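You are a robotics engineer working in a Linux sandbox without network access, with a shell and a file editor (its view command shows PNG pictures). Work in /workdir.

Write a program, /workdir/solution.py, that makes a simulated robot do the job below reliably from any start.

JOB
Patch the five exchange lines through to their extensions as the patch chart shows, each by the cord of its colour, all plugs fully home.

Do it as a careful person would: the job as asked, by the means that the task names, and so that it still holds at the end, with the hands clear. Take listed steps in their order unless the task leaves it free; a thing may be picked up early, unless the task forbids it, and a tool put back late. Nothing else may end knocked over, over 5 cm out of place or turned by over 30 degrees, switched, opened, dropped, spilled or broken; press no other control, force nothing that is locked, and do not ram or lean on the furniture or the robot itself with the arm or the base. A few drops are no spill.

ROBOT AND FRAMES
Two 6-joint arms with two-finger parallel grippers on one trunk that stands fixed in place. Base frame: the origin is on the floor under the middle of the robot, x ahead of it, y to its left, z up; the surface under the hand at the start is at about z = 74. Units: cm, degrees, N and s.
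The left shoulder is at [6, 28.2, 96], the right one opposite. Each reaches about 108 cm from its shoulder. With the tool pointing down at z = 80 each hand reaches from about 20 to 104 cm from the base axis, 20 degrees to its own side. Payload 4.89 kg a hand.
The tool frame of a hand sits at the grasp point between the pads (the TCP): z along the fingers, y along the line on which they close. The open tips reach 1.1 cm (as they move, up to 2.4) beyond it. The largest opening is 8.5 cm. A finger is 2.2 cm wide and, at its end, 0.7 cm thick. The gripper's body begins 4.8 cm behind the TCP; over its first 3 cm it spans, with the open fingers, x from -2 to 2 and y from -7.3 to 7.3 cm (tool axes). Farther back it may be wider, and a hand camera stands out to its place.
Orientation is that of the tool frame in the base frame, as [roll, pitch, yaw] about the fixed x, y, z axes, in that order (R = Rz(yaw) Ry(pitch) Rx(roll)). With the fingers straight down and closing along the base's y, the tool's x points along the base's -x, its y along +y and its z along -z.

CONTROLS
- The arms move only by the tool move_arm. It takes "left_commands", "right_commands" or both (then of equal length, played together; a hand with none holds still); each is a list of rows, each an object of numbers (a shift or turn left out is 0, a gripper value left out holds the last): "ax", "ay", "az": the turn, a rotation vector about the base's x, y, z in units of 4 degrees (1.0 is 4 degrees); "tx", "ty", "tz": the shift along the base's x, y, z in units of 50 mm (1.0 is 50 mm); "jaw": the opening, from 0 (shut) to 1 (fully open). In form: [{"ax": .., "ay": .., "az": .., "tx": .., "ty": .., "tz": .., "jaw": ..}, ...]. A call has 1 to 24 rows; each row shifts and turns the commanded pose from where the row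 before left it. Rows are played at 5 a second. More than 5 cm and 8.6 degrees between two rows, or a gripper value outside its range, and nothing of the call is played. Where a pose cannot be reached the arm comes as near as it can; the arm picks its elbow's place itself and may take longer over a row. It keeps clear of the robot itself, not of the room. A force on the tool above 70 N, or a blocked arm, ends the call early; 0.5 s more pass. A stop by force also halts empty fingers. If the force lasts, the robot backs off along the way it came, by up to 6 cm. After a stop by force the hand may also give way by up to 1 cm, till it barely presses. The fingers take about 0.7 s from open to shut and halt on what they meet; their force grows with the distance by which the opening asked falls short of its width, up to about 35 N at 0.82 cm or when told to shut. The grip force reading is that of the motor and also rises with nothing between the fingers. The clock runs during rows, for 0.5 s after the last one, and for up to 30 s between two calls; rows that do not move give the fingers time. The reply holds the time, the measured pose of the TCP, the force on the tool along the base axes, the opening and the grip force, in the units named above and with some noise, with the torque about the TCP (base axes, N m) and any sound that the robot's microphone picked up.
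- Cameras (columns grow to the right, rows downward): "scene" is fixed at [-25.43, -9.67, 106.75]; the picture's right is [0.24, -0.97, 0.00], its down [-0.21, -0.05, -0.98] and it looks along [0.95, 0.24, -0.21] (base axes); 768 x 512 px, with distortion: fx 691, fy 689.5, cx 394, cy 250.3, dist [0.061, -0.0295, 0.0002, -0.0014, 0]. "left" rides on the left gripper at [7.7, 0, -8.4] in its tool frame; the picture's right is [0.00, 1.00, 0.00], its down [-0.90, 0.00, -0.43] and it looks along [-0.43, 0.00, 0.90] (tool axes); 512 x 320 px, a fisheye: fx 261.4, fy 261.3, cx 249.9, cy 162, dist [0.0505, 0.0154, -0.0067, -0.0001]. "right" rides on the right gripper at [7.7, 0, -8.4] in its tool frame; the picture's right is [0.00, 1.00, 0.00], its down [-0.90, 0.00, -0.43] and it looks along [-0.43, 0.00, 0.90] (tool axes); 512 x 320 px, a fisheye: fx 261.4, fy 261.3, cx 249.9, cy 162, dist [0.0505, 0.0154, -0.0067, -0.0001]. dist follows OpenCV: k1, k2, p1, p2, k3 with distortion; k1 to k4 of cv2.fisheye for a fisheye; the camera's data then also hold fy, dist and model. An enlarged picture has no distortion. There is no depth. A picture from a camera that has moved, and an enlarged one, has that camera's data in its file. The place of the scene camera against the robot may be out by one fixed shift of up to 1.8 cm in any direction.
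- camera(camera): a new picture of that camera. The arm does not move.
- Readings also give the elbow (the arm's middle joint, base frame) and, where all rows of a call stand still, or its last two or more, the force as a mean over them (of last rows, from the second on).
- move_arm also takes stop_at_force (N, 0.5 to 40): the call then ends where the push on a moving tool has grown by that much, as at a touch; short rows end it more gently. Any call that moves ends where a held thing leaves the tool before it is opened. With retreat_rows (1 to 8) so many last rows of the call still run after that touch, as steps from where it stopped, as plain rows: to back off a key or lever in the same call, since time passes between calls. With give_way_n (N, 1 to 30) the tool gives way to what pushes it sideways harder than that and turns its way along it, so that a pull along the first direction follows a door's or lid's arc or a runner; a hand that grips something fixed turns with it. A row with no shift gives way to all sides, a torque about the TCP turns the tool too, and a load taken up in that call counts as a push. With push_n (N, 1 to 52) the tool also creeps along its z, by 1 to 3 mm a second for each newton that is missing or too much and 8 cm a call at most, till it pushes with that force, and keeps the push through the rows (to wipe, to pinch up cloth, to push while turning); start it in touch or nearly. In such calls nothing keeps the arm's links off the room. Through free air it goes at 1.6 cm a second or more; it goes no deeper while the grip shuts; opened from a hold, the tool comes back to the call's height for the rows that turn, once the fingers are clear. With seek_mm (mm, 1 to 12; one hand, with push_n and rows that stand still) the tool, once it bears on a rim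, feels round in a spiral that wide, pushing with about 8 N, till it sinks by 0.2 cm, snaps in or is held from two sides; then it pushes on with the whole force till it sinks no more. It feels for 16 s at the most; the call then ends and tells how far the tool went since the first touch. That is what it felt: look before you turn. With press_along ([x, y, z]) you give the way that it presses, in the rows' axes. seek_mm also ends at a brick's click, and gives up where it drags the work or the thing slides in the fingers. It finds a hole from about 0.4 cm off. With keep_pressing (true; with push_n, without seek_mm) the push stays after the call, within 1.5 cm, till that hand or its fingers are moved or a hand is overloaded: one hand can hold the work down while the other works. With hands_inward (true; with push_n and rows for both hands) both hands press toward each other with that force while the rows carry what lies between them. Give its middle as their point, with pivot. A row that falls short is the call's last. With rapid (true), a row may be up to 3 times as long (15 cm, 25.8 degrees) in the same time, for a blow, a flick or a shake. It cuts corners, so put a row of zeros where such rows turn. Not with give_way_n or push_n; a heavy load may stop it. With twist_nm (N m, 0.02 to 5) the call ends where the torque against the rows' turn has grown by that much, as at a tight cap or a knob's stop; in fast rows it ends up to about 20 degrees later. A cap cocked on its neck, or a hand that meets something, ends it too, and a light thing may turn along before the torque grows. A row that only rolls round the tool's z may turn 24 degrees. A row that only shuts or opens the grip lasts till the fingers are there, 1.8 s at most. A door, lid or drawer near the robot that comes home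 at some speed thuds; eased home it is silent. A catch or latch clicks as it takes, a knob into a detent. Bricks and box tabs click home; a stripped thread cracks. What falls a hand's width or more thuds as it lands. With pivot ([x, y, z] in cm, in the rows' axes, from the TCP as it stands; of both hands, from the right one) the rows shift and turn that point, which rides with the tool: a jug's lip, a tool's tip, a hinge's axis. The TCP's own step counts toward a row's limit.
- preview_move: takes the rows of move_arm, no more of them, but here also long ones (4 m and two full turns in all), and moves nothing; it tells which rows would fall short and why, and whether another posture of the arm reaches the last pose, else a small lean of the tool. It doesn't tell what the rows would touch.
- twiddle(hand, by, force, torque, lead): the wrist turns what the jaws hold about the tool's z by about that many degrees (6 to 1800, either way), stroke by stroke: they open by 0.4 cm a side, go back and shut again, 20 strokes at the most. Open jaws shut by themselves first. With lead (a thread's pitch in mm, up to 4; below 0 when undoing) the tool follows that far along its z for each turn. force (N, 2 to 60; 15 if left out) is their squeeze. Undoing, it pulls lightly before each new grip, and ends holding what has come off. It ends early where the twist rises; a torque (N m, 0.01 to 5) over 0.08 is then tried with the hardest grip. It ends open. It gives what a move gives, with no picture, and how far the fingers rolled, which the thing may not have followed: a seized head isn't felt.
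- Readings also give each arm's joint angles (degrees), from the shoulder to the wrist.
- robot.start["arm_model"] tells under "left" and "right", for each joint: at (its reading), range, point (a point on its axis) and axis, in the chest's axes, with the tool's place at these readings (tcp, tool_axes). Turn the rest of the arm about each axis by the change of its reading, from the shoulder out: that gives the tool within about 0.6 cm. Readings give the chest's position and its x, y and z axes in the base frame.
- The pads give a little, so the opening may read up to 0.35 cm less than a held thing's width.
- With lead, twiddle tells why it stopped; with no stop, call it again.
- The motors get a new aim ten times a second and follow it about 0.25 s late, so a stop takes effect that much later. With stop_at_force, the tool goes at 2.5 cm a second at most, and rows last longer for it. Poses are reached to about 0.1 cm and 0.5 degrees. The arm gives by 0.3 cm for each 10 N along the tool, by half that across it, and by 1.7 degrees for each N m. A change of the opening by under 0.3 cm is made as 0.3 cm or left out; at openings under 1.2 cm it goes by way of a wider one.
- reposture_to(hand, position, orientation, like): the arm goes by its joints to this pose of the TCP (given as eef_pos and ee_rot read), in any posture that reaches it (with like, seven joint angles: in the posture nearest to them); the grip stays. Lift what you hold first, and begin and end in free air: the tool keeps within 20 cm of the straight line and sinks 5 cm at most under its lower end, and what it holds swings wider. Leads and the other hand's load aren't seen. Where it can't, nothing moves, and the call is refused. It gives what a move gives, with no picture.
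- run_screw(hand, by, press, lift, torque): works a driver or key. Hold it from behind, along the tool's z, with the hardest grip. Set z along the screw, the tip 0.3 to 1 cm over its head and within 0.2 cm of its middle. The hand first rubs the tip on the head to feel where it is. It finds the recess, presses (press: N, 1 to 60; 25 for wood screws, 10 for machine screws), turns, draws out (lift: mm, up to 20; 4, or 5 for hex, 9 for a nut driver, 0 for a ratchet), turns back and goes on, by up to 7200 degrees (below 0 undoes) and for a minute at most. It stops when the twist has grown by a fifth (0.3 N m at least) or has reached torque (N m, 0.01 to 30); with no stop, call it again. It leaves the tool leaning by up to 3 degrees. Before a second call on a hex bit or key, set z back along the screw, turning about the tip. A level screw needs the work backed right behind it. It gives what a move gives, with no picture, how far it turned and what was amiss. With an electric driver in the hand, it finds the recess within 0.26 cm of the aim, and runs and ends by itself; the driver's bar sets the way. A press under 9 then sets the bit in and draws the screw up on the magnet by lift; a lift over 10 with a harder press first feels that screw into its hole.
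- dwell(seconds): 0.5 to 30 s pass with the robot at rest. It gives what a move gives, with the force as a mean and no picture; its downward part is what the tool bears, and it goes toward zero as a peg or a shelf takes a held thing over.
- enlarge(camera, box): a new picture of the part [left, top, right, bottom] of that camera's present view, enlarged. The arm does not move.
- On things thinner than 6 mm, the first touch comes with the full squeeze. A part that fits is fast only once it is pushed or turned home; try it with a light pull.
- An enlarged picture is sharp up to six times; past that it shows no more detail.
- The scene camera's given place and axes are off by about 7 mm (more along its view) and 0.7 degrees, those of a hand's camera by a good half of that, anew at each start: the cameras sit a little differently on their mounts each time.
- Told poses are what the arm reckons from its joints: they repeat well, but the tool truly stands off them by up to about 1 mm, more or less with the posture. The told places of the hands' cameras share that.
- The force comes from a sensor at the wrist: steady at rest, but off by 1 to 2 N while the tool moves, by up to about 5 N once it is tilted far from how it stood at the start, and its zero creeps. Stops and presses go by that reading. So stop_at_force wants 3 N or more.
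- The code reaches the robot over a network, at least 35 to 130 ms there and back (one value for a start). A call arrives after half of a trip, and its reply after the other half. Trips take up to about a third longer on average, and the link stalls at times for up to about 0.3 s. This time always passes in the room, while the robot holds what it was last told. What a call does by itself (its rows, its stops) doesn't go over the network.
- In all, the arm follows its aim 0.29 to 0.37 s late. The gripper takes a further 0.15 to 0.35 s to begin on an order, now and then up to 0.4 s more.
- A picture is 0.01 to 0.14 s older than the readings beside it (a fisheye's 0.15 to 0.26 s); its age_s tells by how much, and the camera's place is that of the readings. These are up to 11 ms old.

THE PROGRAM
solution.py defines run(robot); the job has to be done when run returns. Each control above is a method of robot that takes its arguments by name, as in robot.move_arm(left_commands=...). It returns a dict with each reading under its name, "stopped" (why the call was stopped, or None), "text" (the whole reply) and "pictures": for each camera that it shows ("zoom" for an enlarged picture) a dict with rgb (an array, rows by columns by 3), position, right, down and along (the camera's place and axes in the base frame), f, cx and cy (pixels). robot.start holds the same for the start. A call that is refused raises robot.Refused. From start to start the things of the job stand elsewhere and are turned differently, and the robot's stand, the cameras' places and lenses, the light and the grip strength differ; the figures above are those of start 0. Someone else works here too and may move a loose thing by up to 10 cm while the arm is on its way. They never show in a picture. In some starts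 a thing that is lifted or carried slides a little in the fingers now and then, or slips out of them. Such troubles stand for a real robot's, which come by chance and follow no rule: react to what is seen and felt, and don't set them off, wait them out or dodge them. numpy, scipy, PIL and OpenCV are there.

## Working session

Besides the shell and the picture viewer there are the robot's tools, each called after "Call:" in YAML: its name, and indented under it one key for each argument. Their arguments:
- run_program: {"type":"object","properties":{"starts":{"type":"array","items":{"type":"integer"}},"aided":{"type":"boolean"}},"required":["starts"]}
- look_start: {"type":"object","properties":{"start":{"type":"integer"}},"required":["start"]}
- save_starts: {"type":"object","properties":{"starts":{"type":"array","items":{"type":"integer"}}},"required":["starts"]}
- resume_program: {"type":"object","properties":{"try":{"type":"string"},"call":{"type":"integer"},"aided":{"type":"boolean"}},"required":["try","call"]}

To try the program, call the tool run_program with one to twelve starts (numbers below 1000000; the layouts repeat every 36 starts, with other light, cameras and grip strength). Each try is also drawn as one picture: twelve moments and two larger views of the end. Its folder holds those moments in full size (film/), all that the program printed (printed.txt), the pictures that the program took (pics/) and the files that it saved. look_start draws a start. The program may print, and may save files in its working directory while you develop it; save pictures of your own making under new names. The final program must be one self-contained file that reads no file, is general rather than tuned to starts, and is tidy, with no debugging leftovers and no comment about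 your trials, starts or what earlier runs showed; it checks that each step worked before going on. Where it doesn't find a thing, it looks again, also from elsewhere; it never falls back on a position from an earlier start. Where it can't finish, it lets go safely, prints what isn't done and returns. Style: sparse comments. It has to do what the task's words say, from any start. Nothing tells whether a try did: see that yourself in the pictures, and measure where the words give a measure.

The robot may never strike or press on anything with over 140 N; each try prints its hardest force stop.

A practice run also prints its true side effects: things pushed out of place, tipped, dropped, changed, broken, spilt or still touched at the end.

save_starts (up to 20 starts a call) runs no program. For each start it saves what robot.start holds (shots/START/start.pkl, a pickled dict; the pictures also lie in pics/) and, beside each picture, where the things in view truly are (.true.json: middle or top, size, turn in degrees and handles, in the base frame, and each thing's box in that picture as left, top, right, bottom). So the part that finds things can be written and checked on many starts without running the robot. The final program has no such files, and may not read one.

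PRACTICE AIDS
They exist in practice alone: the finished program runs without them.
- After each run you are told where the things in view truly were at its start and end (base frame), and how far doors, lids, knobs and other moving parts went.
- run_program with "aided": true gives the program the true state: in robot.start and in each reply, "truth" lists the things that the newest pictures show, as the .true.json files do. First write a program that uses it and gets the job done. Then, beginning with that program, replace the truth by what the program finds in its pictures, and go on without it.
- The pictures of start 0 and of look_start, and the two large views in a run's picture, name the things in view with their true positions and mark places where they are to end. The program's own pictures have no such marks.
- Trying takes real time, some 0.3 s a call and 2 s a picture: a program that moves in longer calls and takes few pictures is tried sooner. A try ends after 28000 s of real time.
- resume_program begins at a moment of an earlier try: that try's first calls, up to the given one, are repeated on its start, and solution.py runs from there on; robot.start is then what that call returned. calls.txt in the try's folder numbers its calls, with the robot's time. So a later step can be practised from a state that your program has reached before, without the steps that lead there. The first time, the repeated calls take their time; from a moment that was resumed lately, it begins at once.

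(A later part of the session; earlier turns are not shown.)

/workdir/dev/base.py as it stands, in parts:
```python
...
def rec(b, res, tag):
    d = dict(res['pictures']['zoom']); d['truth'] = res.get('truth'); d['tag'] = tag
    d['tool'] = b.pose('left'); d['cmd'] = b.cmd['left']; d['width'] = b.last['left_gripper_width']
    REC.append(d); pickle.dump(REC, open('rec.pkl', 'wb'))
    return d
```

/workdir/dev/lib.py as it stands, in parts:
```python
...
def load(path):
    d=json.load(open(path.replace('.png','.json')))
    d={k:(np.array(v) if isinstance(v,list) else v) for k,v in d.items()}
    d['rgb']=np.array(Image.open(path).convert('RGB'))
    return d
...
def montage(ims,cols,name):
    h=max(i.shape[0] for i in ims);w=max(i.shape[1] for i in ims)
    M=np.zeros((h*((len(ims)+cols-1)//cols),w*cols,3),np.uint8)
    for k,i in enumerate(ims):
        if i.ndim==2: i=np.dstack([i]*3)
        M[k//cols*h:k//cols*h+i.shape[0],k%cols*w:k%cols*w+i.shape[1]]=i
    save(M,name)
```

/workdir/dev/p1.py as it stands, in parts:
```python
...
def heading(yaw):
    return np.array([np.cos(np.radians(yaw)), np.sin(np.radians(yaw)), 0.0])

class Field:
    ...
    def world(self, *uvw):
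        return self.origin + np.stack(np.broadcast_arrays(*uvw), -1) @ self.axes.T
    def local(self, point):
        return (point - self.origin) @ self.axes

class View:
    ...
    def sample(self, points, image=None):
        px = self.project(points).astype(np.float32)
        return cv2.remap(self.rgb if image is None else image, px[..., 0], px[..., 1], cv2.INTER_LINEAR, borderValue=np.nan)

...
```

View /workdir/view/a.png

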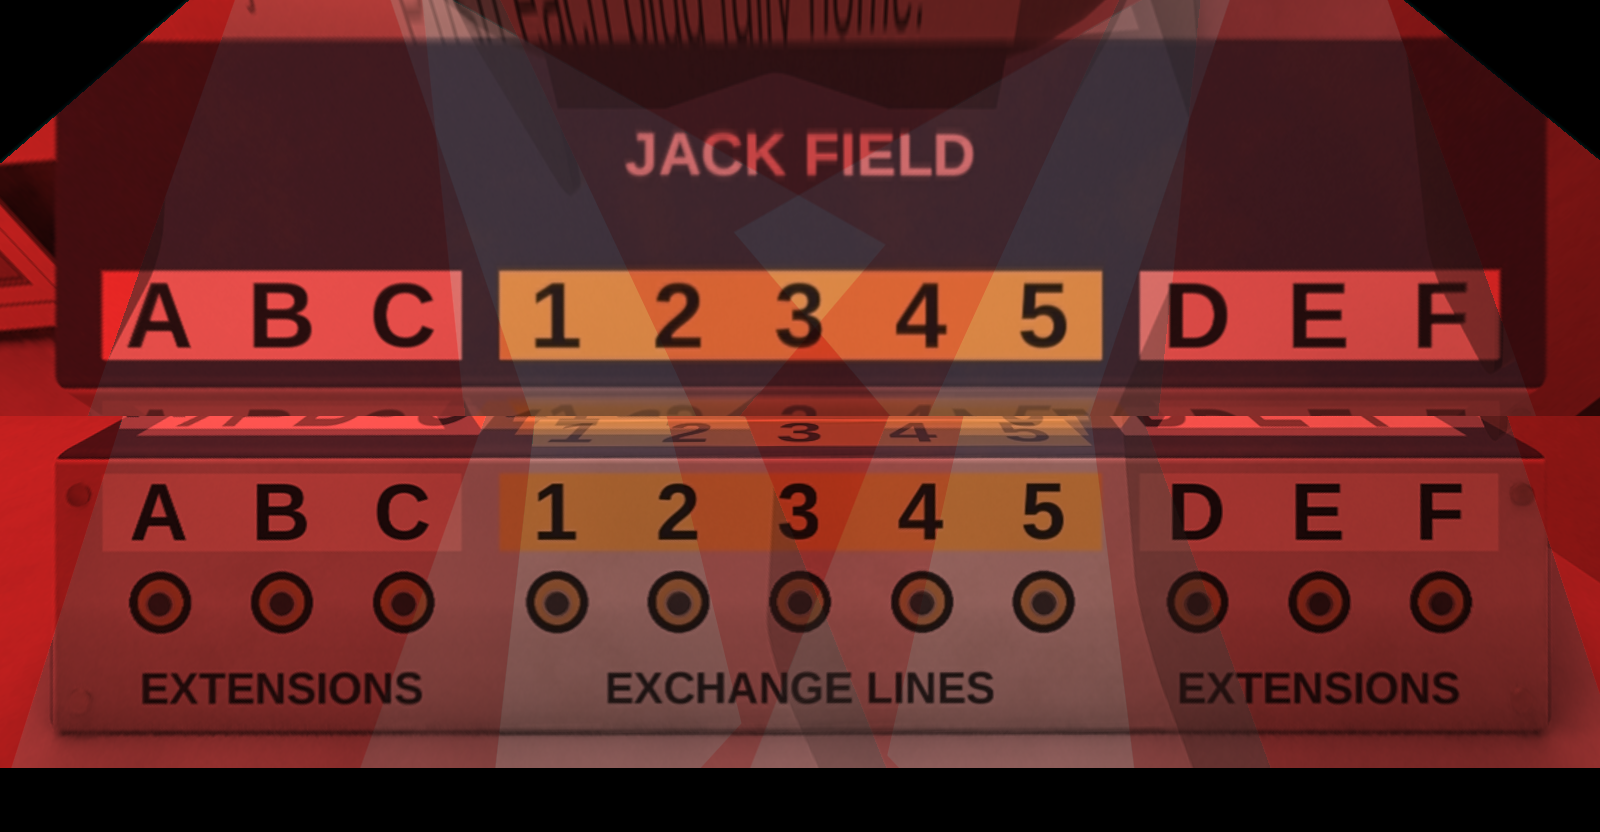

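```bash
cd /workdir; sed -i 's/borderValue=np.nan/borderValue=(np.nan,) * 4/' dev/p1.py; cat > dev/t5.py <<'E'
from p1 import *
import pickle,lib
np.set_printoptions(precision=2,suppress=True,linewidth=170)
ims=[]
for s in [0,5,17,22,26,31,33]:
    R=pickle.load(open(f'/workdir/runs/006_start{s}/rec.pkl','rb'))
    x=pickle.load(open(f'cal{s}.pkl','rb'));F=Field(*x[:4])
    V=[View(d,x[4:10]) for d in R if d['tag']=='survey']
    U,W=np.meshgrid(np.arange(-15,15,.1),np.arange(3,30,.1))
    tab=np.median(V[1].sample(F.world(U,W,0)).reshape(-1,3),0)
    P={tuple(t['centre']):t for d in R for t in d['truth'] if t['name']=='jack plug'}
    P=sorted(P.values(),key=lambda t:F.local(np.array(t['centre']))[0])
    out=[]
    row=[]
    for t in P[::2]:
        c=np.array(t['centre']);v=min(V,key=lambda v:np.linalg.norm(v.position-c))
        y=t['yaw']+90
        if heading(y)@heading(F.yaw)<0:y+=180
        A,Bc=np.meshgrid(np.arange(-7,5,.04),np.arange(-1.6,1.6,.04))
        im=v.sample(c+A[...,None]*heading(y)+Bc[...,None]*heading(y-90))
        row.append(np.clip(np.nan_to_num(im/tab*160),0,255).astype(np.uint8))
        out.append(np.median(im[(abs(A+.9)<1.5)&(abs(Bc)<.5)],0)/tab)
    out.append(np.median(im[(abs(A+3.4)<.3)&(abs(Bc)<.2)],0)/tab)
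    print(s,tab,*out)
    ims+=row
lib.montage(ims,5,'a')
E
cd dev; python3 t5.py 2>&1 | grep -v Warn
```

```text
0 [144.32 149.99 155.43] [0.75 0.51 0.38] [0.37 0.61 1.07] [0.89 0.91 0.93] [1.24 0.63 0.27] [0.32 0.78 0.43] [0.26 0.26 0.26]
5 [140.68 145.77 146.  ] [0.74 0.5  0.36] [0.36 0.59 1.07] [0.86 0.89 0.9 ] [1.3  0.66 0.28] [0.34 0.81 0.45] [0.28 0.29 0.28]
17 [139.41 146.59 150.41] [0.71 0.48 0.34] [0.33 0.56 1.02] [0.9  0.92 0.94] [1.3  0.66 0.27] [0.32 0.79 0.44] [0.26 0.26 0.26]
22 [119.56 125.81 129.74] [0.69 0.46 0.33] [0.32 0.56 1.05] [0.86 0.88 0.91] [1.2  0.59 0.24] [0.31 0.75 0.42] [0.25 0.25 0.25]
26 [149.68 155.66 154.83] [0.64 0.43 0.31] [0.32 0.54 0.97] [0.88 0.9  0.93] [1.32 0.67 0.28] [0.32 0.76 0.43] [0.26 0.27 0.26]
31 [151.96 148.69 147.51] [0.79 0.52 0.37] [0.39 0.64 1.14] [0.92 0.94 0.96] [1.32 0.67 0.26] [0.33 0.79 0.43] [0.27 0.26 0.26]
33 [177.12 174.78 170.56] [0.68 0.45 0.31] [0.33 0.55 0.99] [0.88 0.9  0.92] [1.25 0.63 0.25] [0.33 0.77 0.43] [0.28 0.27 0.27]
```

View /workdir/view/a.png

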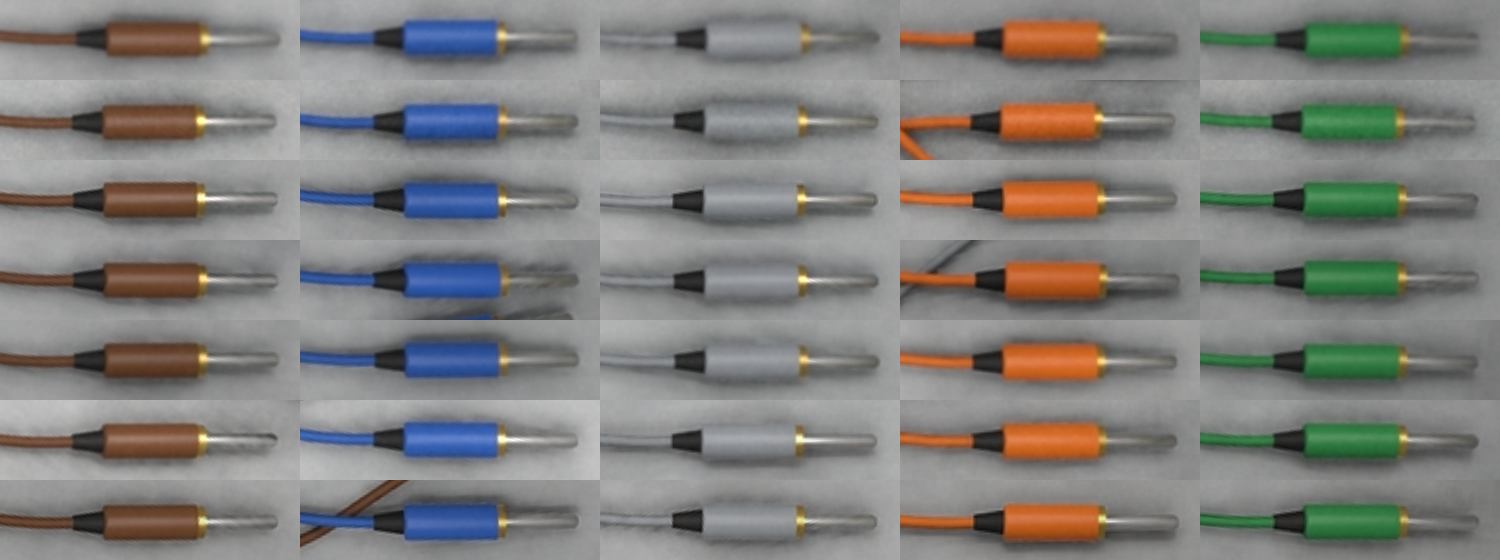

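```bash
cd /workdir; cat > dev/t6.py <<'E'
from p1 import *
import pickle,lib
np.set_printoptions(precision=2,suppress=True,linewidth=170)
F=Field(70.3-5.5*np.cos(np.radians(-47)),-2.8-5.5*np.sin(np.radians(-47)),74,-47)
U,W=np.meshgrid(np.arange(-1,4,.1),np.arange(22,28,.1))
for n in ['004','005','006']:
    v=View(lib.load(f'/workdir/runs/003_start0/pics/{n}_zoom.png'),np.zeros(6)); print(n,np.nanmedian(v.sample(F.world(U,W,0)).reshape(-1,3),0))
R=pickle.load(open(f'/workdir/runs/006_start26/rec.pkl','rb'));x=pickle.load(open(f'cal26.pkl','rb'));F=Field(*x[:4])
U,W=np.meshgrid(np.arange(-7,-5,.1),np.arange(4,7,.1))
for d in R:
    v=View(d,x[4:10]); print(d['tag'],np.nanmedian(v.sample(F.world(U,W,0)).reshape(-1,3),0),end='; ')
ims=[]
def maps(im):
    im=im/np.median(im.reshape(-1,3),0)
    g=im.mean(2)
    bl=cv2.GaussianBlur((im[...,2]-im[...,0])/g,(0,0),3)
    hp=cv2.GaussianBlur(g,(0,0),1.5)-cv2.GaussianBlur(g,(0,0),6)
    return [np.clip(im*150,0,255).astype(np.uint8),np.clip(128+bl*2000,0,255).astype(np.uint8),np.clip(128+hp*2000,0,255).astype(np.uint8)]
for s,i in ((12,25),(0,41),(0,49)):
    R=pickle.load(open(f'/workdir/runs/005_start{s}/rec.pkl','rb'))
    if i==41: i=25
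    if i==49: i=73
    ims+=maps(R[i]['rgb'].astype(np.float32))
R=pickle.load(open(f'/workdir/runs/006_start5/rec.pkl','rb'))
ims+=maps(R[13]['rgb'].astype(np.float32))
lib.montage([cv2.resize(i,(300,300),interpolation=cv2.INTER_AREA) for i in ims],6,'a')
E
cd dev; python3 t6.py 2>&1 | grep -v "Warn\|nanmed"
```

```text
004 [154.87 161.71 167.52]
005 [181.06 188.56 195.47]
006 [154.77 161.55 167.44]
cal [129.61 135.99 134.86]; cal [135.52 142.52 141.94]; cal [148.18 155.38 154.06]; cal [nan nan nan]; cal [nan nan nan]; cal [142.15 149.16 148.  ]; chart [nan nan nan]; chart [nan nan nan]; survey [137.96 144.67 143.73]; survey [150.   157.26 156.25]; survey [nan nan nan]; open [nan nan nan]; look [124.08 130.98 129.95]; look [144.69 152.03 151.22]; look [138.02 144.6  144.  ]; half [nan nan nan]; 
```

View /workdir/view/a.png

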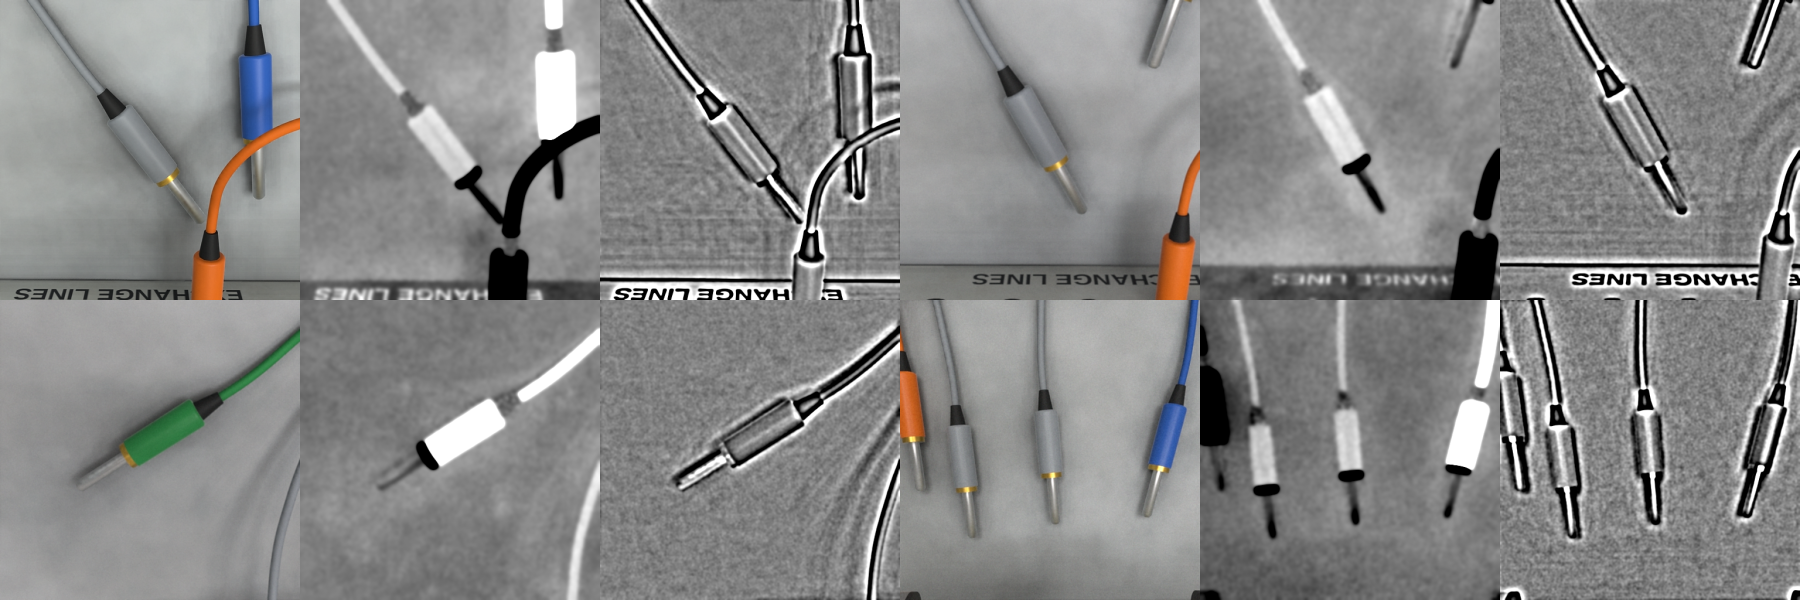

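```bash
cd /workdir && ls dev runs view | head -120
```

```text
dev:
aided1.py
base.py
cal0.pkl
cal17.pkl
cal22.pkl
cal26.pkl
cal31.pkl
cal33.pkl
cal5.pkl
collect1.py
lib.py
mont.py
mr.py
mz.py
p1.py
t1.py
t2.py
t3.py
t4.py
t5.py
t6.py

runs:
003_start0
004_start0
005_start0
005_start12
005_start3
006_start0
006_start17
006_start21
006_start22
006_start26
006_start31
006_start33
006_start5

view:
a.png
b.png
scenes0.png
scenes1.png
scenes2.png
```

```bash
cd /workdir && for f in dev/lib.py dev/base.py dev/p1.py dev/t4.py dev/collect1.py dev/mr.py dev/mz.py; do echo "#### $f"; cat $f; done
```

```text
#### dev/lib.py
import numpy as np, json, cv2, glob, pickle
from PIL import Image
def load(path):
    d=json.load(open(path.replace('.png','.json')))
    d={k:(np.array(v) if isinstance(v,list) else v) for k,v in d.items()}
    d['rgb']=np.array(Image.open(path).convert('RGB'))
    return d
def project(p,P):
    Q=np.asarray(P,float)-p['position']
    x,y,z=Q@p['right'],Q@p['down'],Q@p['along']
    m=p.get('model')
    if m=='fisheye':
        r=np.hypot(x,y)+1e-12; t=np.arctan2(r,z); k=p['dist']
        s=t*(1+k[0]*t**2+k[1]*t**4+k[2]*t**6+k[3]*t**8)/r
        a,b=x*s,y*s
    else:
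        a,b=x/z,y/z
        if m=='radial':
            k=p['dist'];r2=a*a+b*b;g=1+k[0]*r2+k[1]*r2**2+k[4]*r2**3
            a,b=a*g+2*k[2]*a*b+k[3]*(r2+2*a*a),b*g+k[2]*(r2+2*b*b)+2*k[3]*a*b
    return np.stack([p['cx']+p['f']*a,p['cy']+p.get('fy',p['f'])*b],-1)
def rect(p,o,u,v,ur,vr,res):
    U,V=np.meshgrid(np.arange(ur[0],ur[1],res),np.arange(vr[0],vr[1],res))
    px=project(p,o+U[...,None]*u+V[...,None]*v).astype(np.float32)
    return cv2.remap(p['rgb'],px[...,0],px[...,1],cv2.INTER_CUBIC)
def save(im,name): Image.fromarray(np.ascontiguousarray(im)).save('/workdir/view/'+name+'.png')
def montage(ims,cols,name):
    h=max(i.shape[0] for i in ims);w=max(i.shape[1] for i in ims)
    M=np.zeros((h*((len(ims)+cols-1)//cols),w*cols,3),np.uint8)
    for k,i in enumerate(ims):
        if i.ndim==2: i=np.dstack([i]*3)
        M[k//cols*h:k//cols*h+i.shape[0],k%cols*w:k%cols*w+i.shape[1]]=i
    save(M,name)
#### dev/base.py
import numpy as np, pickle, time
from scipy.spatial.transform import Rotation as Ro
UP = np.array([0, 0, 1.0])
def rot(rpy): return Ro.from_euler('xyz', rpy, degrees=True).as_matrix()
def hd(yaw): return np.array([np.cos(np.radians(yaw)), np.sin(np.radians(yaw)), 0])
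def tool(yaw, lean):
    f = hd(yaw); a = np.radians(lean)
    z = f*np.sin(a) - UP*np.cos(a); x = -f*np.cos(a) - UP*np.sin(a)
    return np.column_stack([x, np.cross(z, x), z])
CAM = np.array([7.7, 0, -8.4])
def cam_pose(at, target):
    d = np.array(target)-at
    yaw = np.degrees(np.arctan2(d[1], d[0])); lean = np.degrees(np.arctan2(np.hypot(d[0], d[1]), -d[2]))-25.5
    R = tool(yaw, lean)
    return at-R@CAM, R
class Bot:
    def __init__(s, robot):
        s.r = robot; s.last = robot.start
        s.cmd = {h: s.pose(h) for h in ('left', 'right')}
    def pose(s, h): return np.array(s.last[h+'_eef_pos']), rot(s.last[h+'_ee_rot'])
    def go(s, h, p=None, R=None, step=4.0, jaw=None, hold=0, tag='', **kw):
        p0, R0 = s.cmd[h]
        p = p0 if p is None else np.array(p, float); R = R0 if R is None else R
        d = p-p0; w = Ro.from_matrix(R@R0.T).as_rotvec(degrees=True)
        n = int(max(1, np.ceil(np.linalg.norm(d)/step), np.ceil(np.linalg.norm(w)/8)))
        row = dict(zip(['tx','ty','tz','ax','ay','az'], map(float, np.r_[d/n/5, w/n/4])))
        if jaw is not None: row['jaw'] = jaw
        rows = [row]*n+[{'tx': 0}]*hold
        while rows:
            s.last = s.r.move_arm(**{h+'_commands': rows[:24]}, **kw); rows = rows[24:]
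            if s.last['stopped']: break
        p1, R1 = s.pose(h)
        s.cmd[h] = (p1, R1) if s.last['stopped'] or 'push_n' in kw else (p, R)
        L = s.last
        if tag: print(tag, np.round(p1-p, 2), Ro.from_matrix(R1@R.T).as_rotvec(degrees=True).round(1), L['clock'], 'F', L[h+'_wrist_force'], 'T', L[h+'_ft_torque'], 'w', L[h+'_gripper_width'], L[h+'_grasp_force'],
              [l[:70] for l in L['text'].split('\n') if not l.startswith(('left', 'right', 'chest', 'clock'))])
    def zoom(s, h, P, half):
        p, R = s.pose(h)
        q = R.T@(np.array(P)-p)-CAM
        x, y, z = q[1], q@[-0.902, 0, -0.431], q@[-0.431, 0, 0.902]
        r = np.hypot(x, y)+1e-9; t = np.arctan2(r, z); k = t*(1+0.05*t*t)/r*261
        u, v = np.clip(250+x*k, half, 512-half), np.clip(162+y*k, half, 320-half)
        return s.r.enlarge(camera=h, box=[int(u-half), int(v-half), int(u+half), int(v+half)])

def project(p, P):
    Q = np.asarray(P, float)-p['position']
    return np.stack([p['cx']+p['f']*(Q@p['right'])/(Q@p['along']), p['cy']+p['f']*(Q@p['down'])/(Q@p['along'])], -1)
REC = []
def rec(b, res, tag):
    d = dict(res['pictures']['zoom']); d['truth'] = res.get('truth'); d['tag'] = tag
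    d['tool'] = b.pose('left'); d['cmd'] = b.cmd['left']; d['width'] = b.last['left_gripper_width']
    REC.append(d); pickle.dump(REC, open('rec.pkl', 'wb'))
    return d
#### dev/p1.py
import cv2
import numpy as np
from scipy import ndimage
from scipy.optimize import least_squares, minimize
from scipy.spatial.transform import Rotation

UP = np.array([0.0, 0.0, 1.0])
JACKS = {'A': -20.0, 'B': -16.2, 'C': -12.4, '1': -7.6, '2': -3.8, '3': 0.0,
         '4': 3.8, '5': 7.6, 'D': 12.4, 'E': 16.2, 'F': 20.0}
JACK_HEIGHT = 4.2

def heading(yaw):
    return np.array([np.cos(np.radians(yaw)), np.sin(np.radians(yaw)), 0.0])

class Field:
    def __init__(self, x, y, z, yaw):
        self.origin, self.yaw = np.array([x, y, z], float), float(yaw)
        self.axes = np.column_stack([heading(yaw - 90), heading(yaw + 180), UP])
    def world(self, *uvw):
        return self.origin + np.stack(np.broadcast_arrays(*uvw), -1) @ self.axes.T
    def local(self, point):
        return (point - self.origin) @ self.axes

class View:
    def __init__(self, picture, mount):
        self.picture = picture
        self.rgb = np.asarray(picture['rgb'], np.float32)
        self.f, self.centre = picture['f'], np.array([picture['cx'], picture['cy']])
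        self.set_mount(mount)
    def set_mount(self, mount):
        told = np.column_stack([self.picture[k] for k in ('right', 'down', 'along')])
        self.position = self.picture['position'] + told @ mount[:3]
        self.axes = told @ Rotation.from_rotvec(mount[3:], degrees=True).as_matrix()
    def project(self, points):
        q = (points - self.position) @ self.axes
        return self.centre + self.f * q[..., :2] / np.maximum(q[..., 2:], 0.1)
    def sample(self, points, image=None):
        px = self.project(points).astype(np.float32)
        return cv2.remap(self.rgb if image is None else image, px[..., 0], px[..., 1], cv2.INTER_LINEAR, borderValue=(np.nan,) * 4)

def parabola_peak(score):
    row, col = np.unravel_index(np.argmax(score), score.shape)
    if not (0 < row < score.shape[0] - 1 and 0 < col < score.shape[1] - 1):
        return np.array([col, row], float), -1.0
    def shift(a, b, c):
        return 0.5 * (a - c) / min(a - 2 * b + c, -1e-9)
    return np.array([col + shift(*score[row, col - 1:col + 2]), row + shift(*score[row - 1:row + 2, col])]), score[row, col]

def find_jack(view, field, u, reach):
    step, half = 0.025, 44
    n = half + int(reach / step)
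    du, dw = np.meshgrid(np.arange(-n, n + 1) * step, np.arange(-n, n + 1) * step)
    patch = np.nan_to_num(view.sample(field.world(u + du, 0, JACK_HEIGHT + dw)))
    r = np.hypot(du, dw)[n - half:n + half + 1, n - half:n + half + 1]
    ring = 1 - 0.85 * (r < 0.95) + 0.65 * (r < 0.68)
    ring = cv2.GaussianBlur(ring.astype(np.float32), (0, 0), 1.5)
    mask = ((r > 0.5) & (r < 1.1)).astype(np.float32)
    score = cv2.matchTemplate(patch[..., 0], ring, cv2.TM_CCOEFF_NORMED, mask=mask)
    peak, quality = parabola_peak(np.nan_to_num(score, posinf=0, neginf=0))
    du, dw = (peak + half - n) * step
    return field.world(u + du, 0, JACK_HEIGHT + dw), quality
#### dev/t4.py
from p1 import *
import pickle,lib
np.set_printoptions(precision=3,suppress=True,linewidth=150)
ims=[]
for s in [0,5,17,22,26,31,33]:
    R=pickle.load(open(f'/workdir/runs/006_start{s}/rec.pkl','rb'))
    T=[t for d in R for t in d['truth'] if t['name']=='jack field'][0]
    yaw=T['yaw']+90;o=np.array(T['centre'])-5.5*heading(yaw)
    F=Field(o[0],o[1],74,yaw)
    V=[View(d,np.zeros(6)) for d in R if d['tag']=='cal']
    x=np.r_[F.origin,yaw,np.zeros(6),3.8,12.4]
    for reach in (1.5,0.3):
        obs=[];qs=[]
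        for v in V:
            for k,u in JACKS.items():
                px=v.project(F.world(u,0,4.2))
                if px.min()<30 or px.max()>482: continue
                P,q=find_jack(v,F,u,reach);qs.append(q)
                if q>0.8: obs.append((v,u,v.project(P)))
        def res(x):
            F=Field(*x[:4])
            for v in V: v.set_mount(x[4:10])
            U=lambda u: u*x[10]/3.8 if abs(u)<10 else np.sign(u)*(x[11]+(abs(u)-12.4)*x[10]/3.8)
            return np.concatenate([v.project(F.world(U(u),0,4.2))-p for v,u,p in obs])
        r=least_squares(res,x,loss='soft_l1');x=r.x;e=res(x);F=Field(*x[:4])
    print(s,len(obs),len(qs),'q',np.median(qs).round(2),'rms',e.std().round(2),'dF',F.world(0,-5.5,4.4)-T['centre'],(x[3]-yaw).round(2),x[4:])
    pickle.dump(x,open(f'cal{s}.pkl','wb'))
    if s in(0,26):
        U,W=np.meshgrid(np.arange(-25,25,1/32),np.arange(-12,1,1/32))
        im=np.nanmean([v.sample(F.world(U,W,8.8)) for v in V],0)
        ims.append(np.nan_to_num(im).astype(np.uint8))
U,W=np.meshgrid(np.arange(-25,25,1/32),np.arange(10,-1,-1/32))
ims.append(np.nan_to_num(np.nanmean([v.sample(F.world(U,0,W)) for v in V],0)).astype(np.uint8))
lib.montage(ims[1:],1,'a')
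#### dev/collect1.py

def run(robot):
    np.set_printoptions(precision=2, suppress=True)
    b = Bot(robot)
    b.go('right', b.cmd['right'][0]*[1, 1, 0]+[0, 0, 114])
    b.go('right', [42, -48, 114], tool(0, 0))
    b.go('left', [50, 10, 114], tool(-45, 0), hold=2)
    tr = robot.camera(camera='left')['truth']
    F = [t for t in tr if t['name'] == 'jack field']
    if not F:
        tr = robot.enlarge(camera='left', box=[200, 100, 300, 220])['truth']
        F = [t for t in tr if t['name'] == 'jack field']
    F = F[0]
    yaw = F['yaw']+90
    f = hd(yaw); r = np.array([f[1], -f[0], 0]); B = np.column_stack([r, -f, UP])
    o = np.array(F['centre'])-5.5*f; o[2] = 74
    W = lambda u, v, w: o+u*r-v*f+w*UP
    def stand(at, dyaw, lean):
        R = tool(yaw+dyaw, lean)
        b.go('left', at-R@CAM, R, hold=3, tag='stand')
    for k, (u, dyaw, lean, dist, tilt) in enumerate([(0, 0, -10, 34, 32), (-13, 40, 25, 26, 50), (0, 0, 45, 26, 62), (13, -40, 25, 26, 50), (13, 30, 5, 28, 40), (-13, -30, 5, 28, 40)]):
        T = W(u, 0, 4.2)
        stand(T-dist*(hd(yaw+dyaw)*np.sin(np.radians(tilt))-UP*np.cos(np.radians(tilt))), dyaw, lean)
        rec(b, b.zoom('left', T, 85), 'cal')
    stand(W(3, 22, 24), 0, 62)
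    rec(b, robot.enlarge(camera='left', box=[110, 20, 390, 300]), 'chart')
    stand(W(3, 22, 38), 0, 50)
    rec(b, robot.enlarge(camera='left', box=[110, 20, 390, 300]), 'chart')
    for u in (-22, 0, 22):
        stand(W(u, 18, 48), 0, -15)
        rec(b, b.zoom('left', W(u, 18, 0), 105), 'survey')
    rec(b, robot.enlarge(camera='left', box=[150, 150, 350, 320]), 'open')
    P = [t for t in tr if t['name'] == 'jack plug']
    for t in P[3:6]:
        c = np.array(t['centre'])
        stand(c+24*UP, 0, -15)
        rec(b, b.zoom('left', c, 90), 'look')
    b.go('left', jaw=0.3, hold=3)
    rec(b, robot.enlarge(camera='left', box=[200, 160, 300, 260]), 'half')
#### dev/mr.py
import sys
from lib import *
run=sorted(glob.glob('/workdir/runs/'+sys.argv[1]+'*'))[-1]
R=pickle.load(open(run+'/rec.pkl','rb'))
tags=sys.argv[2].split(',')
cols=int(sys.argv[3]); sz=int(sys.argv[4])
sl=eval('slice('+sys.argv[5]+')') if len(sys.argv)>5 else slice(None)
ims=[]
for i,d in enumerate(R):
    if d['tag'] in tags:
        im=d['rgb']
        if d['tag']=='all': im=im[110:360]
        k=sz/im.shape[1]; im=cv2.resize(im[::-1,::-1],None,fx=k,fy=k,interpolation=cv2.INTER_AREA)
        cv2.putText(im,'%d:'%i+d['tag'],(4,16),0,0.55,(255,0,0),2); ims.append(im)
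montage(ims[sl],cols,'a')
#### dev/mz.py
import sys
from lib import *
run=sorted(glob.glob('/workdir/runs/'+sys.argv[1]+'*'))[-1]
fs=[f for f in sorted(glob.glob(run+'/pics/*.png')) if not f.split('/')[-1].startswith('000')]
sel=eval(sys.argv[2]) if len(sys.argv)>2 else range(len(fs))
cols=int(sys.argv[3]) if len(sys.argv)>3 else 5
sz=int(sys.argv[4]) if len(sys.argv)>4 else 380
ims=[]
for i in sel:
    if i>=len(fs): break
    im=np.array(Image.open(fs[i]).convert('RGB')); k=sz/max(im.shape[:2]); im=cv2.resize(im,None,fx=k,fy=k,interpolation=cv2.INTER_AREA)
    cv2.putText(im,'%d:'%i+fs[i].split('/')[-1][:-4],(4,16),0,0.55,(255,0,0),2); ims.append(im)
montage(ims,cols,'a'); print(len(fs))
```

```bash
cd /workdir && cat dev/aided1.py; cat dev/t6.py; ls runs/006_start0 runs/006_start0/pics; cat start0/pics/000_left.json; cat shots/0/pics/000_left.true.json | head -c 2500
```

```text
ORDER = [(3, (1, -3.8), (0, -20)), (2, (1, 16.2), (0, 7.6)), (1, (1, 12.4), (0, -7.6)), (0, (1, 3.8), (0, -12.4)), (4, (0, 0), (1, 20))]
def run(robot):
    np.set_printoptions(precision=2, suppress=True)
    b = Bot(robot)
    b.go('right', [42, -48, 112], tool(0, 0))
    b.go('left', [52, 12, 108], tool(-45, -5), hold=2)
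    tr = robot.camera(camera='left')['truth']
    F = [t for t in tr if t['name'] == 'jack field'][0]
    yaw = F['yaw']+90
    f = hd(yaw); r = np.array([f[1], -f[0], 0]); B = np.column_stack([r, -f, UP])
    o = np.array(F['centre'])-5.5*f; o[2] = 74
    W = lambda u, v, w: o+u*r-v*f+w*UP
    def overview():
        b.go('left', b.cmd['left'][0]*[1, 1, 0]+[0, 0, 92])
        b.go('left', W(0, 10, 40), tool(yaw, -13), jaw=1, hold=3)
        d = rec(b, robot.enlarge(camera='left', box=[50, 20, 450, 300]), 'all')
        P = [t for t in d['truth'] if t['name'] == 'jack plug']
        print(' | '.join('%.1f %.1f %.1f %d %d' % (*((np.array(t['centre'])-o)@B), (t['yaw']+90-yaw+180) % 360-180, t['tilt']) for t in P))
        return P
    def nearest(d, c):
        return min([t for t in d['truth'] if t['name'] == 'jack plug'], key=lambda t: np.linalg.norm(np.array(t['centre'])-c))
    for k, *steps in ORDER:
        for i, u in steps:
            P = overview()
            if len(P) < 10: return
            plug = P[2*k+i]; c = np.array(plug['centre'])
            print('== cord', k, i, u)
            b.go('left', c+14*UP, tool(yaw, 0), hold=3)
            z = rec(b, b.zoom('left', c, 75), 'near')
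            py = plug['yaw']+90
            dark = [z['rgb'][tuple(np.clip(project(z, c+s*3.4*hd(py)), 0, 511).astype(int)[::-1])].mean() for s in (-1, 1)]
            if dark[1] < dark[0]: py += 180
            d = hd(py); R = tool(py, 0)
            g = c-1.3*d
            b.go('left', g+8*UP, R, jaw=0.33, hold=3)
            rec(b, b.zoom('left', g, 80), 'over')
            b.go('left', g+4*UP)
            b.go('left', g+1.8*UP, hold=2, stop_at_force=5, tag='down')
            b.go('left', jaw=0, hold=3, tag='shut')
            z = rec(b, b.zoom('left', g, 70), 'shut')
            if b.last['left_gripper_width'] < 1.2:
                b.go('left', jaw=0.33); continue
            b.go('left', b.cmd['left'][0]+5.5*UP, step=2)
            R = tool(yaw, 0)
            p = (b.cmd['left'][0]-o)@B
            b.go('left', W(p[0], max(p[1], 11), 8.5), R, step=2)
            b.go('left', W(u, 11, 8.5), step=2, tag='carry')
            b.go('left', W(u, 6.9, 6.0), step=2, hold=3)
            z = rec(b, b.zoom('left', W(u, 6.2, 4.2), 70), 'held')
            t = nearest(z, W(u, 5.6, 4.2))
            print('held', (np.array(t['centre'])-b.pose('left')[0])@B, t['yaw']+90-yaw, t['tilt'])
            e = W(u, 5.1, 4.2)-np.array(t['centre'])
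            b.go('left', b.cmd['left'][0]+e, hold=3)
            rec(b, b.zoom('left', W(u, 1, 4.2), 43), 'pre')
            pre = b.cmd['left'][0]
            b.go('left', pre+4.4*f, stop_at_force=6, step=0.4, tag='touch')
            print('went', (b.pose('left')[0]-pre)@B)
            rec(b, b.zoom('left', W(u, 1, 4.2), 43), 'touch')
            if (b.pose('left')[0]-pre)@f > 1.8:
                b.go('left', pre+5*f, stop_at_force=35, step=0.3, tag='push')
            else:
                b.go('left', hold=2, push_n=35, seek_mm=4, press_along=list(f), tag='seek')
            print('went', (b.pose('left')[0]-pre)@B)
            rec(b, b.zoom('left', W(u, 1.5, 4.2), 70), 'in')
            b.go('left', jaw=0.28, hold=2)
    overview()
from p1 import *
import pickle,lib
np.set_printoptions(precision=2,suppress=True,linewidth=170)
F=Field(70.3-5.5*np.cos(np.radians(-47)),-2.8-5.5*np.sin(np.radians(-47)),74,-47)
U,W=np.meshgrid(np.arange(-1,4,.1),np.arange(22,28,.1))
for n in ['004','005','006']:
    v=View(lib.load(f'/workdir/runs/003_start0/pics/{n}_zoom.png'),np.zeros(6)); print(n,np.nanmedian(v.sample(F.world(U,W,0)).reshape(-1,3),0))
R=pickle.load(open(f'/workdir/runs/006_start26/rec.pkl','rb'));x=pickle.load(open(f'cal26.pkl','rb'));F=Field(*x[:4])
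U,W=np.meshgrid(np.arange(-7,-5,.1),np.arange(4,7,.1))
for d in R:
    v=View(d,x[4:10]); print(d['tag'],np.nanmedian(v.sample(F.world(U,W,0)).reshape(-1,3),0),end='; ')
ims=[]
def maps(im):
    im=im/np.median(im.reshape(-1,3),0)
    g=im.mean(2)
    bl=cv2.GaussianBlur((im[...,2]-im[...,0])/g,(0,0),3)
    hp=cv2.GaussianBlur(g,(0,0),1.5)-cv2.GaussianBlur(g,(0,0),6)
    return [np.clip(im*150,0,255).astype(np.uint8),np.clip(128+bl*2000,0,255).astype(np.uint8),np.clip(128+hp*2000,0,255).astype(np.uint8)]
for s,i in ((12,25),(0,41),(0,49)):
    R=pickle.load(open(f'/workdir/runs/005_start{s}/rec.pkl','rb'))
    if i==41: i=25
    if i==49: i=73
    ims+=maps(R[i]['rgb'].astype(np.float32))
R=pickle.load(open(f'/workdir/runs/006_start5/rec.pkl','rb'))
ims+=maps(R[13]['rgb'].astype(np.float32))
lib.montage([cv2.resize(i,(300,300),interpolation=cv2.INTER_AREA) for i in ims],6,'a')
runs/006_start0:
calls.txt
film
film.png
pics
printed.txt
rec.pkl
solution.py

runs/006_start0/pics:
000_left.json
000_left.png
000_right.json
000_right.png
000_scene.json
000_scene.png
005_left.json
005_left.png
007_zoom.json
007_zoom.png
010_zoom.json
010_zoom.png
012_zoom.json
012_zoom.png
015_zoom.json
015_zoom.png
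017_zoom.json
017_zoom.png
020_zoom.json
020_zoom.png
022_zoom.json
022_zoom.png
024_zoom.json
024_zoom.png
027_zoom.json
027_zoom.png
029_zoom.json
029_zoom.png
032_zoom.json
032_zoom.png
033_zoom.json
033_zoom.png
035_zoom.json
035_zoom.png
038_zoom.json
038_zoom.png
040_zoom.json
040_zoom.png
042_zoom.json
042_zoom.png
{"position": [40.47, 28.74, 118.55], "right": [0.0011, 1.0, 0.0001], "down": [0.9021, -0.001, 0.4314], "along": [0.4314, -0.0004, -0.9021], "f": 261.4, "cx": 249.9, "cy": 162.0, "fy": 261.3, "dist": [0.0505, 0.0154, -0.0067, -0.0001], "model": "fisheye", "age_s": 0.205}{"time_s": 0.0, "things": [{"name": "patch cord", "centre": [62.4, 27.9, 74.4], "corners": [[56.3, 30.8, 74.6], [67.4, 20.3, 74.7], [70.3, 24.0, 74.7], [59.0, 34.0, 74.7]], "top_z": 74.8, "box": [206, 131, 279, 198]}, {"name": "jack plug", "centre": [73.0, 21.2, 74.7], "size": [1.4, 1.4, 8.2], "yaw": -136.0, "tilt": 90, "foot_top_z": [74.0, 75.5], "box": [199, 196, 228, 221]}, {"name": "jack plug", "centre": [70.4, 17.8, 74.7], "size": [1.4, 1.4, 8.2], "yaw": -130.0, "tilt": 90, "foot_top_z": [73.9, 75.5], "box": [183, 185, 207, 212]}, {"name": "patch cord", "centre": [55.7, 26.7, 74.4], "corners": [[57.4, 18.0, 74.7], [62.2, 19.9, 74.8], [54.7, 33.7, 74.2], [51.0, 31.8, 74.2]], "top_z": 74.8, "box": [190, 99, 278, 162]}, {"name": "jack plug", "centre": [64.1, 16.5, 74.7], "size": [1.4, 1.4, 8.2], "yaw": -150.0, "tilt": 89, "foot_top_z": [73.9, 75.6], "box": [169, 161, 203, 182]}, {"name": "jack plug", "centre": [59.3, 14.6, 74.7], "size": [1.4, 1.4, 8.2], "yaw": -152.0, "tilt": 90, "foot_top_z": [74.0, 75.4], "box": [156, 136, 191, 158]}, {"name": "patch cord", "centre": [51.6, 14.6, 74.3], "corners": [[53.9, 5.4, 74.7], [58.4, 8.5, 74.7], [50.0, 21.3, 74.2], [46.1, 18.9, 74.2]], "top_z":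 74.7, "box": [123, 74, 207, 145]}, {"name": "jack plug", "centre": [60.3, 5.2, 74.7], "size": [1.4, 1.4, 8.2], "yaw": -150.0, "tilt": 90, "foot_top_z": [74.0, 75.5], "box": [115, 142, 144, 164]}, {"name": "jack plug", "centre": [55.9, 2.1, 74.7], "size": [1.4, 1.4, 8.2], "yaw": -150.0, "tilt": 90, "foot_top_z": [74.0, 75.4], "box": [97, 121, 125, 144]}, {"name": "patch cord", "centre": [42.5, 9.7, 74.3], "corners": [[43.8, 0.6, 74.7], [48.5, 3.2, 74.7], [41.8, 16.5, 74.2], [37.7, 14.5, 74.2]], "top_z": 74.7, "box": [90, 24, 178, 98]}, {"name": "jack plug", "centre": [50.2, -0.4, 74.7], "size": [1.4, 1.4, 8.2], "yaw": -155.0, "tilt": 90, "foot_top_z": [74.0, 75.5], "box": [79, 93, 109, 116]}, {"name": "jack plug", "centre": [45.4, -3.0, 74.7], "size": [1.4, 1.4, 8.2], "yaw": -155.0, "tilt": 90, "foot_top_z": [74.0, 75.4], "box": [64, 69, 94, 93]}, {"name": "patch cord", "centre": [34.0, -0.9, 74.3], "corners": [[35.9, -9.5, 74.7], [41.0, -7.4, 74.7], [32.7, 5.6, 74.2], [28.5, 3.6, 74.2]], "top_z": 74.7, "box": [40, -21, 119, 65]}, {"name": "jack plug", "centre": [43.0, -10.7, 74.7], "size": [1.4, 1.4, 8.2], "yaw": -149.0, "tilt": 90, "foot_top_z": [74.0, 75.5], "box": [34, 59, 59, 87]}, {"name": "jack plug", "centre": [37.9, -12.8, 74.7], "size": [1.4, 1.4, 8.2], "yaw": -
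```

```bash
cd /workdir/dev && python mr.py 006_start0 cal,chart,survey,look,open,half 5 380
```

```text
(no output)
```

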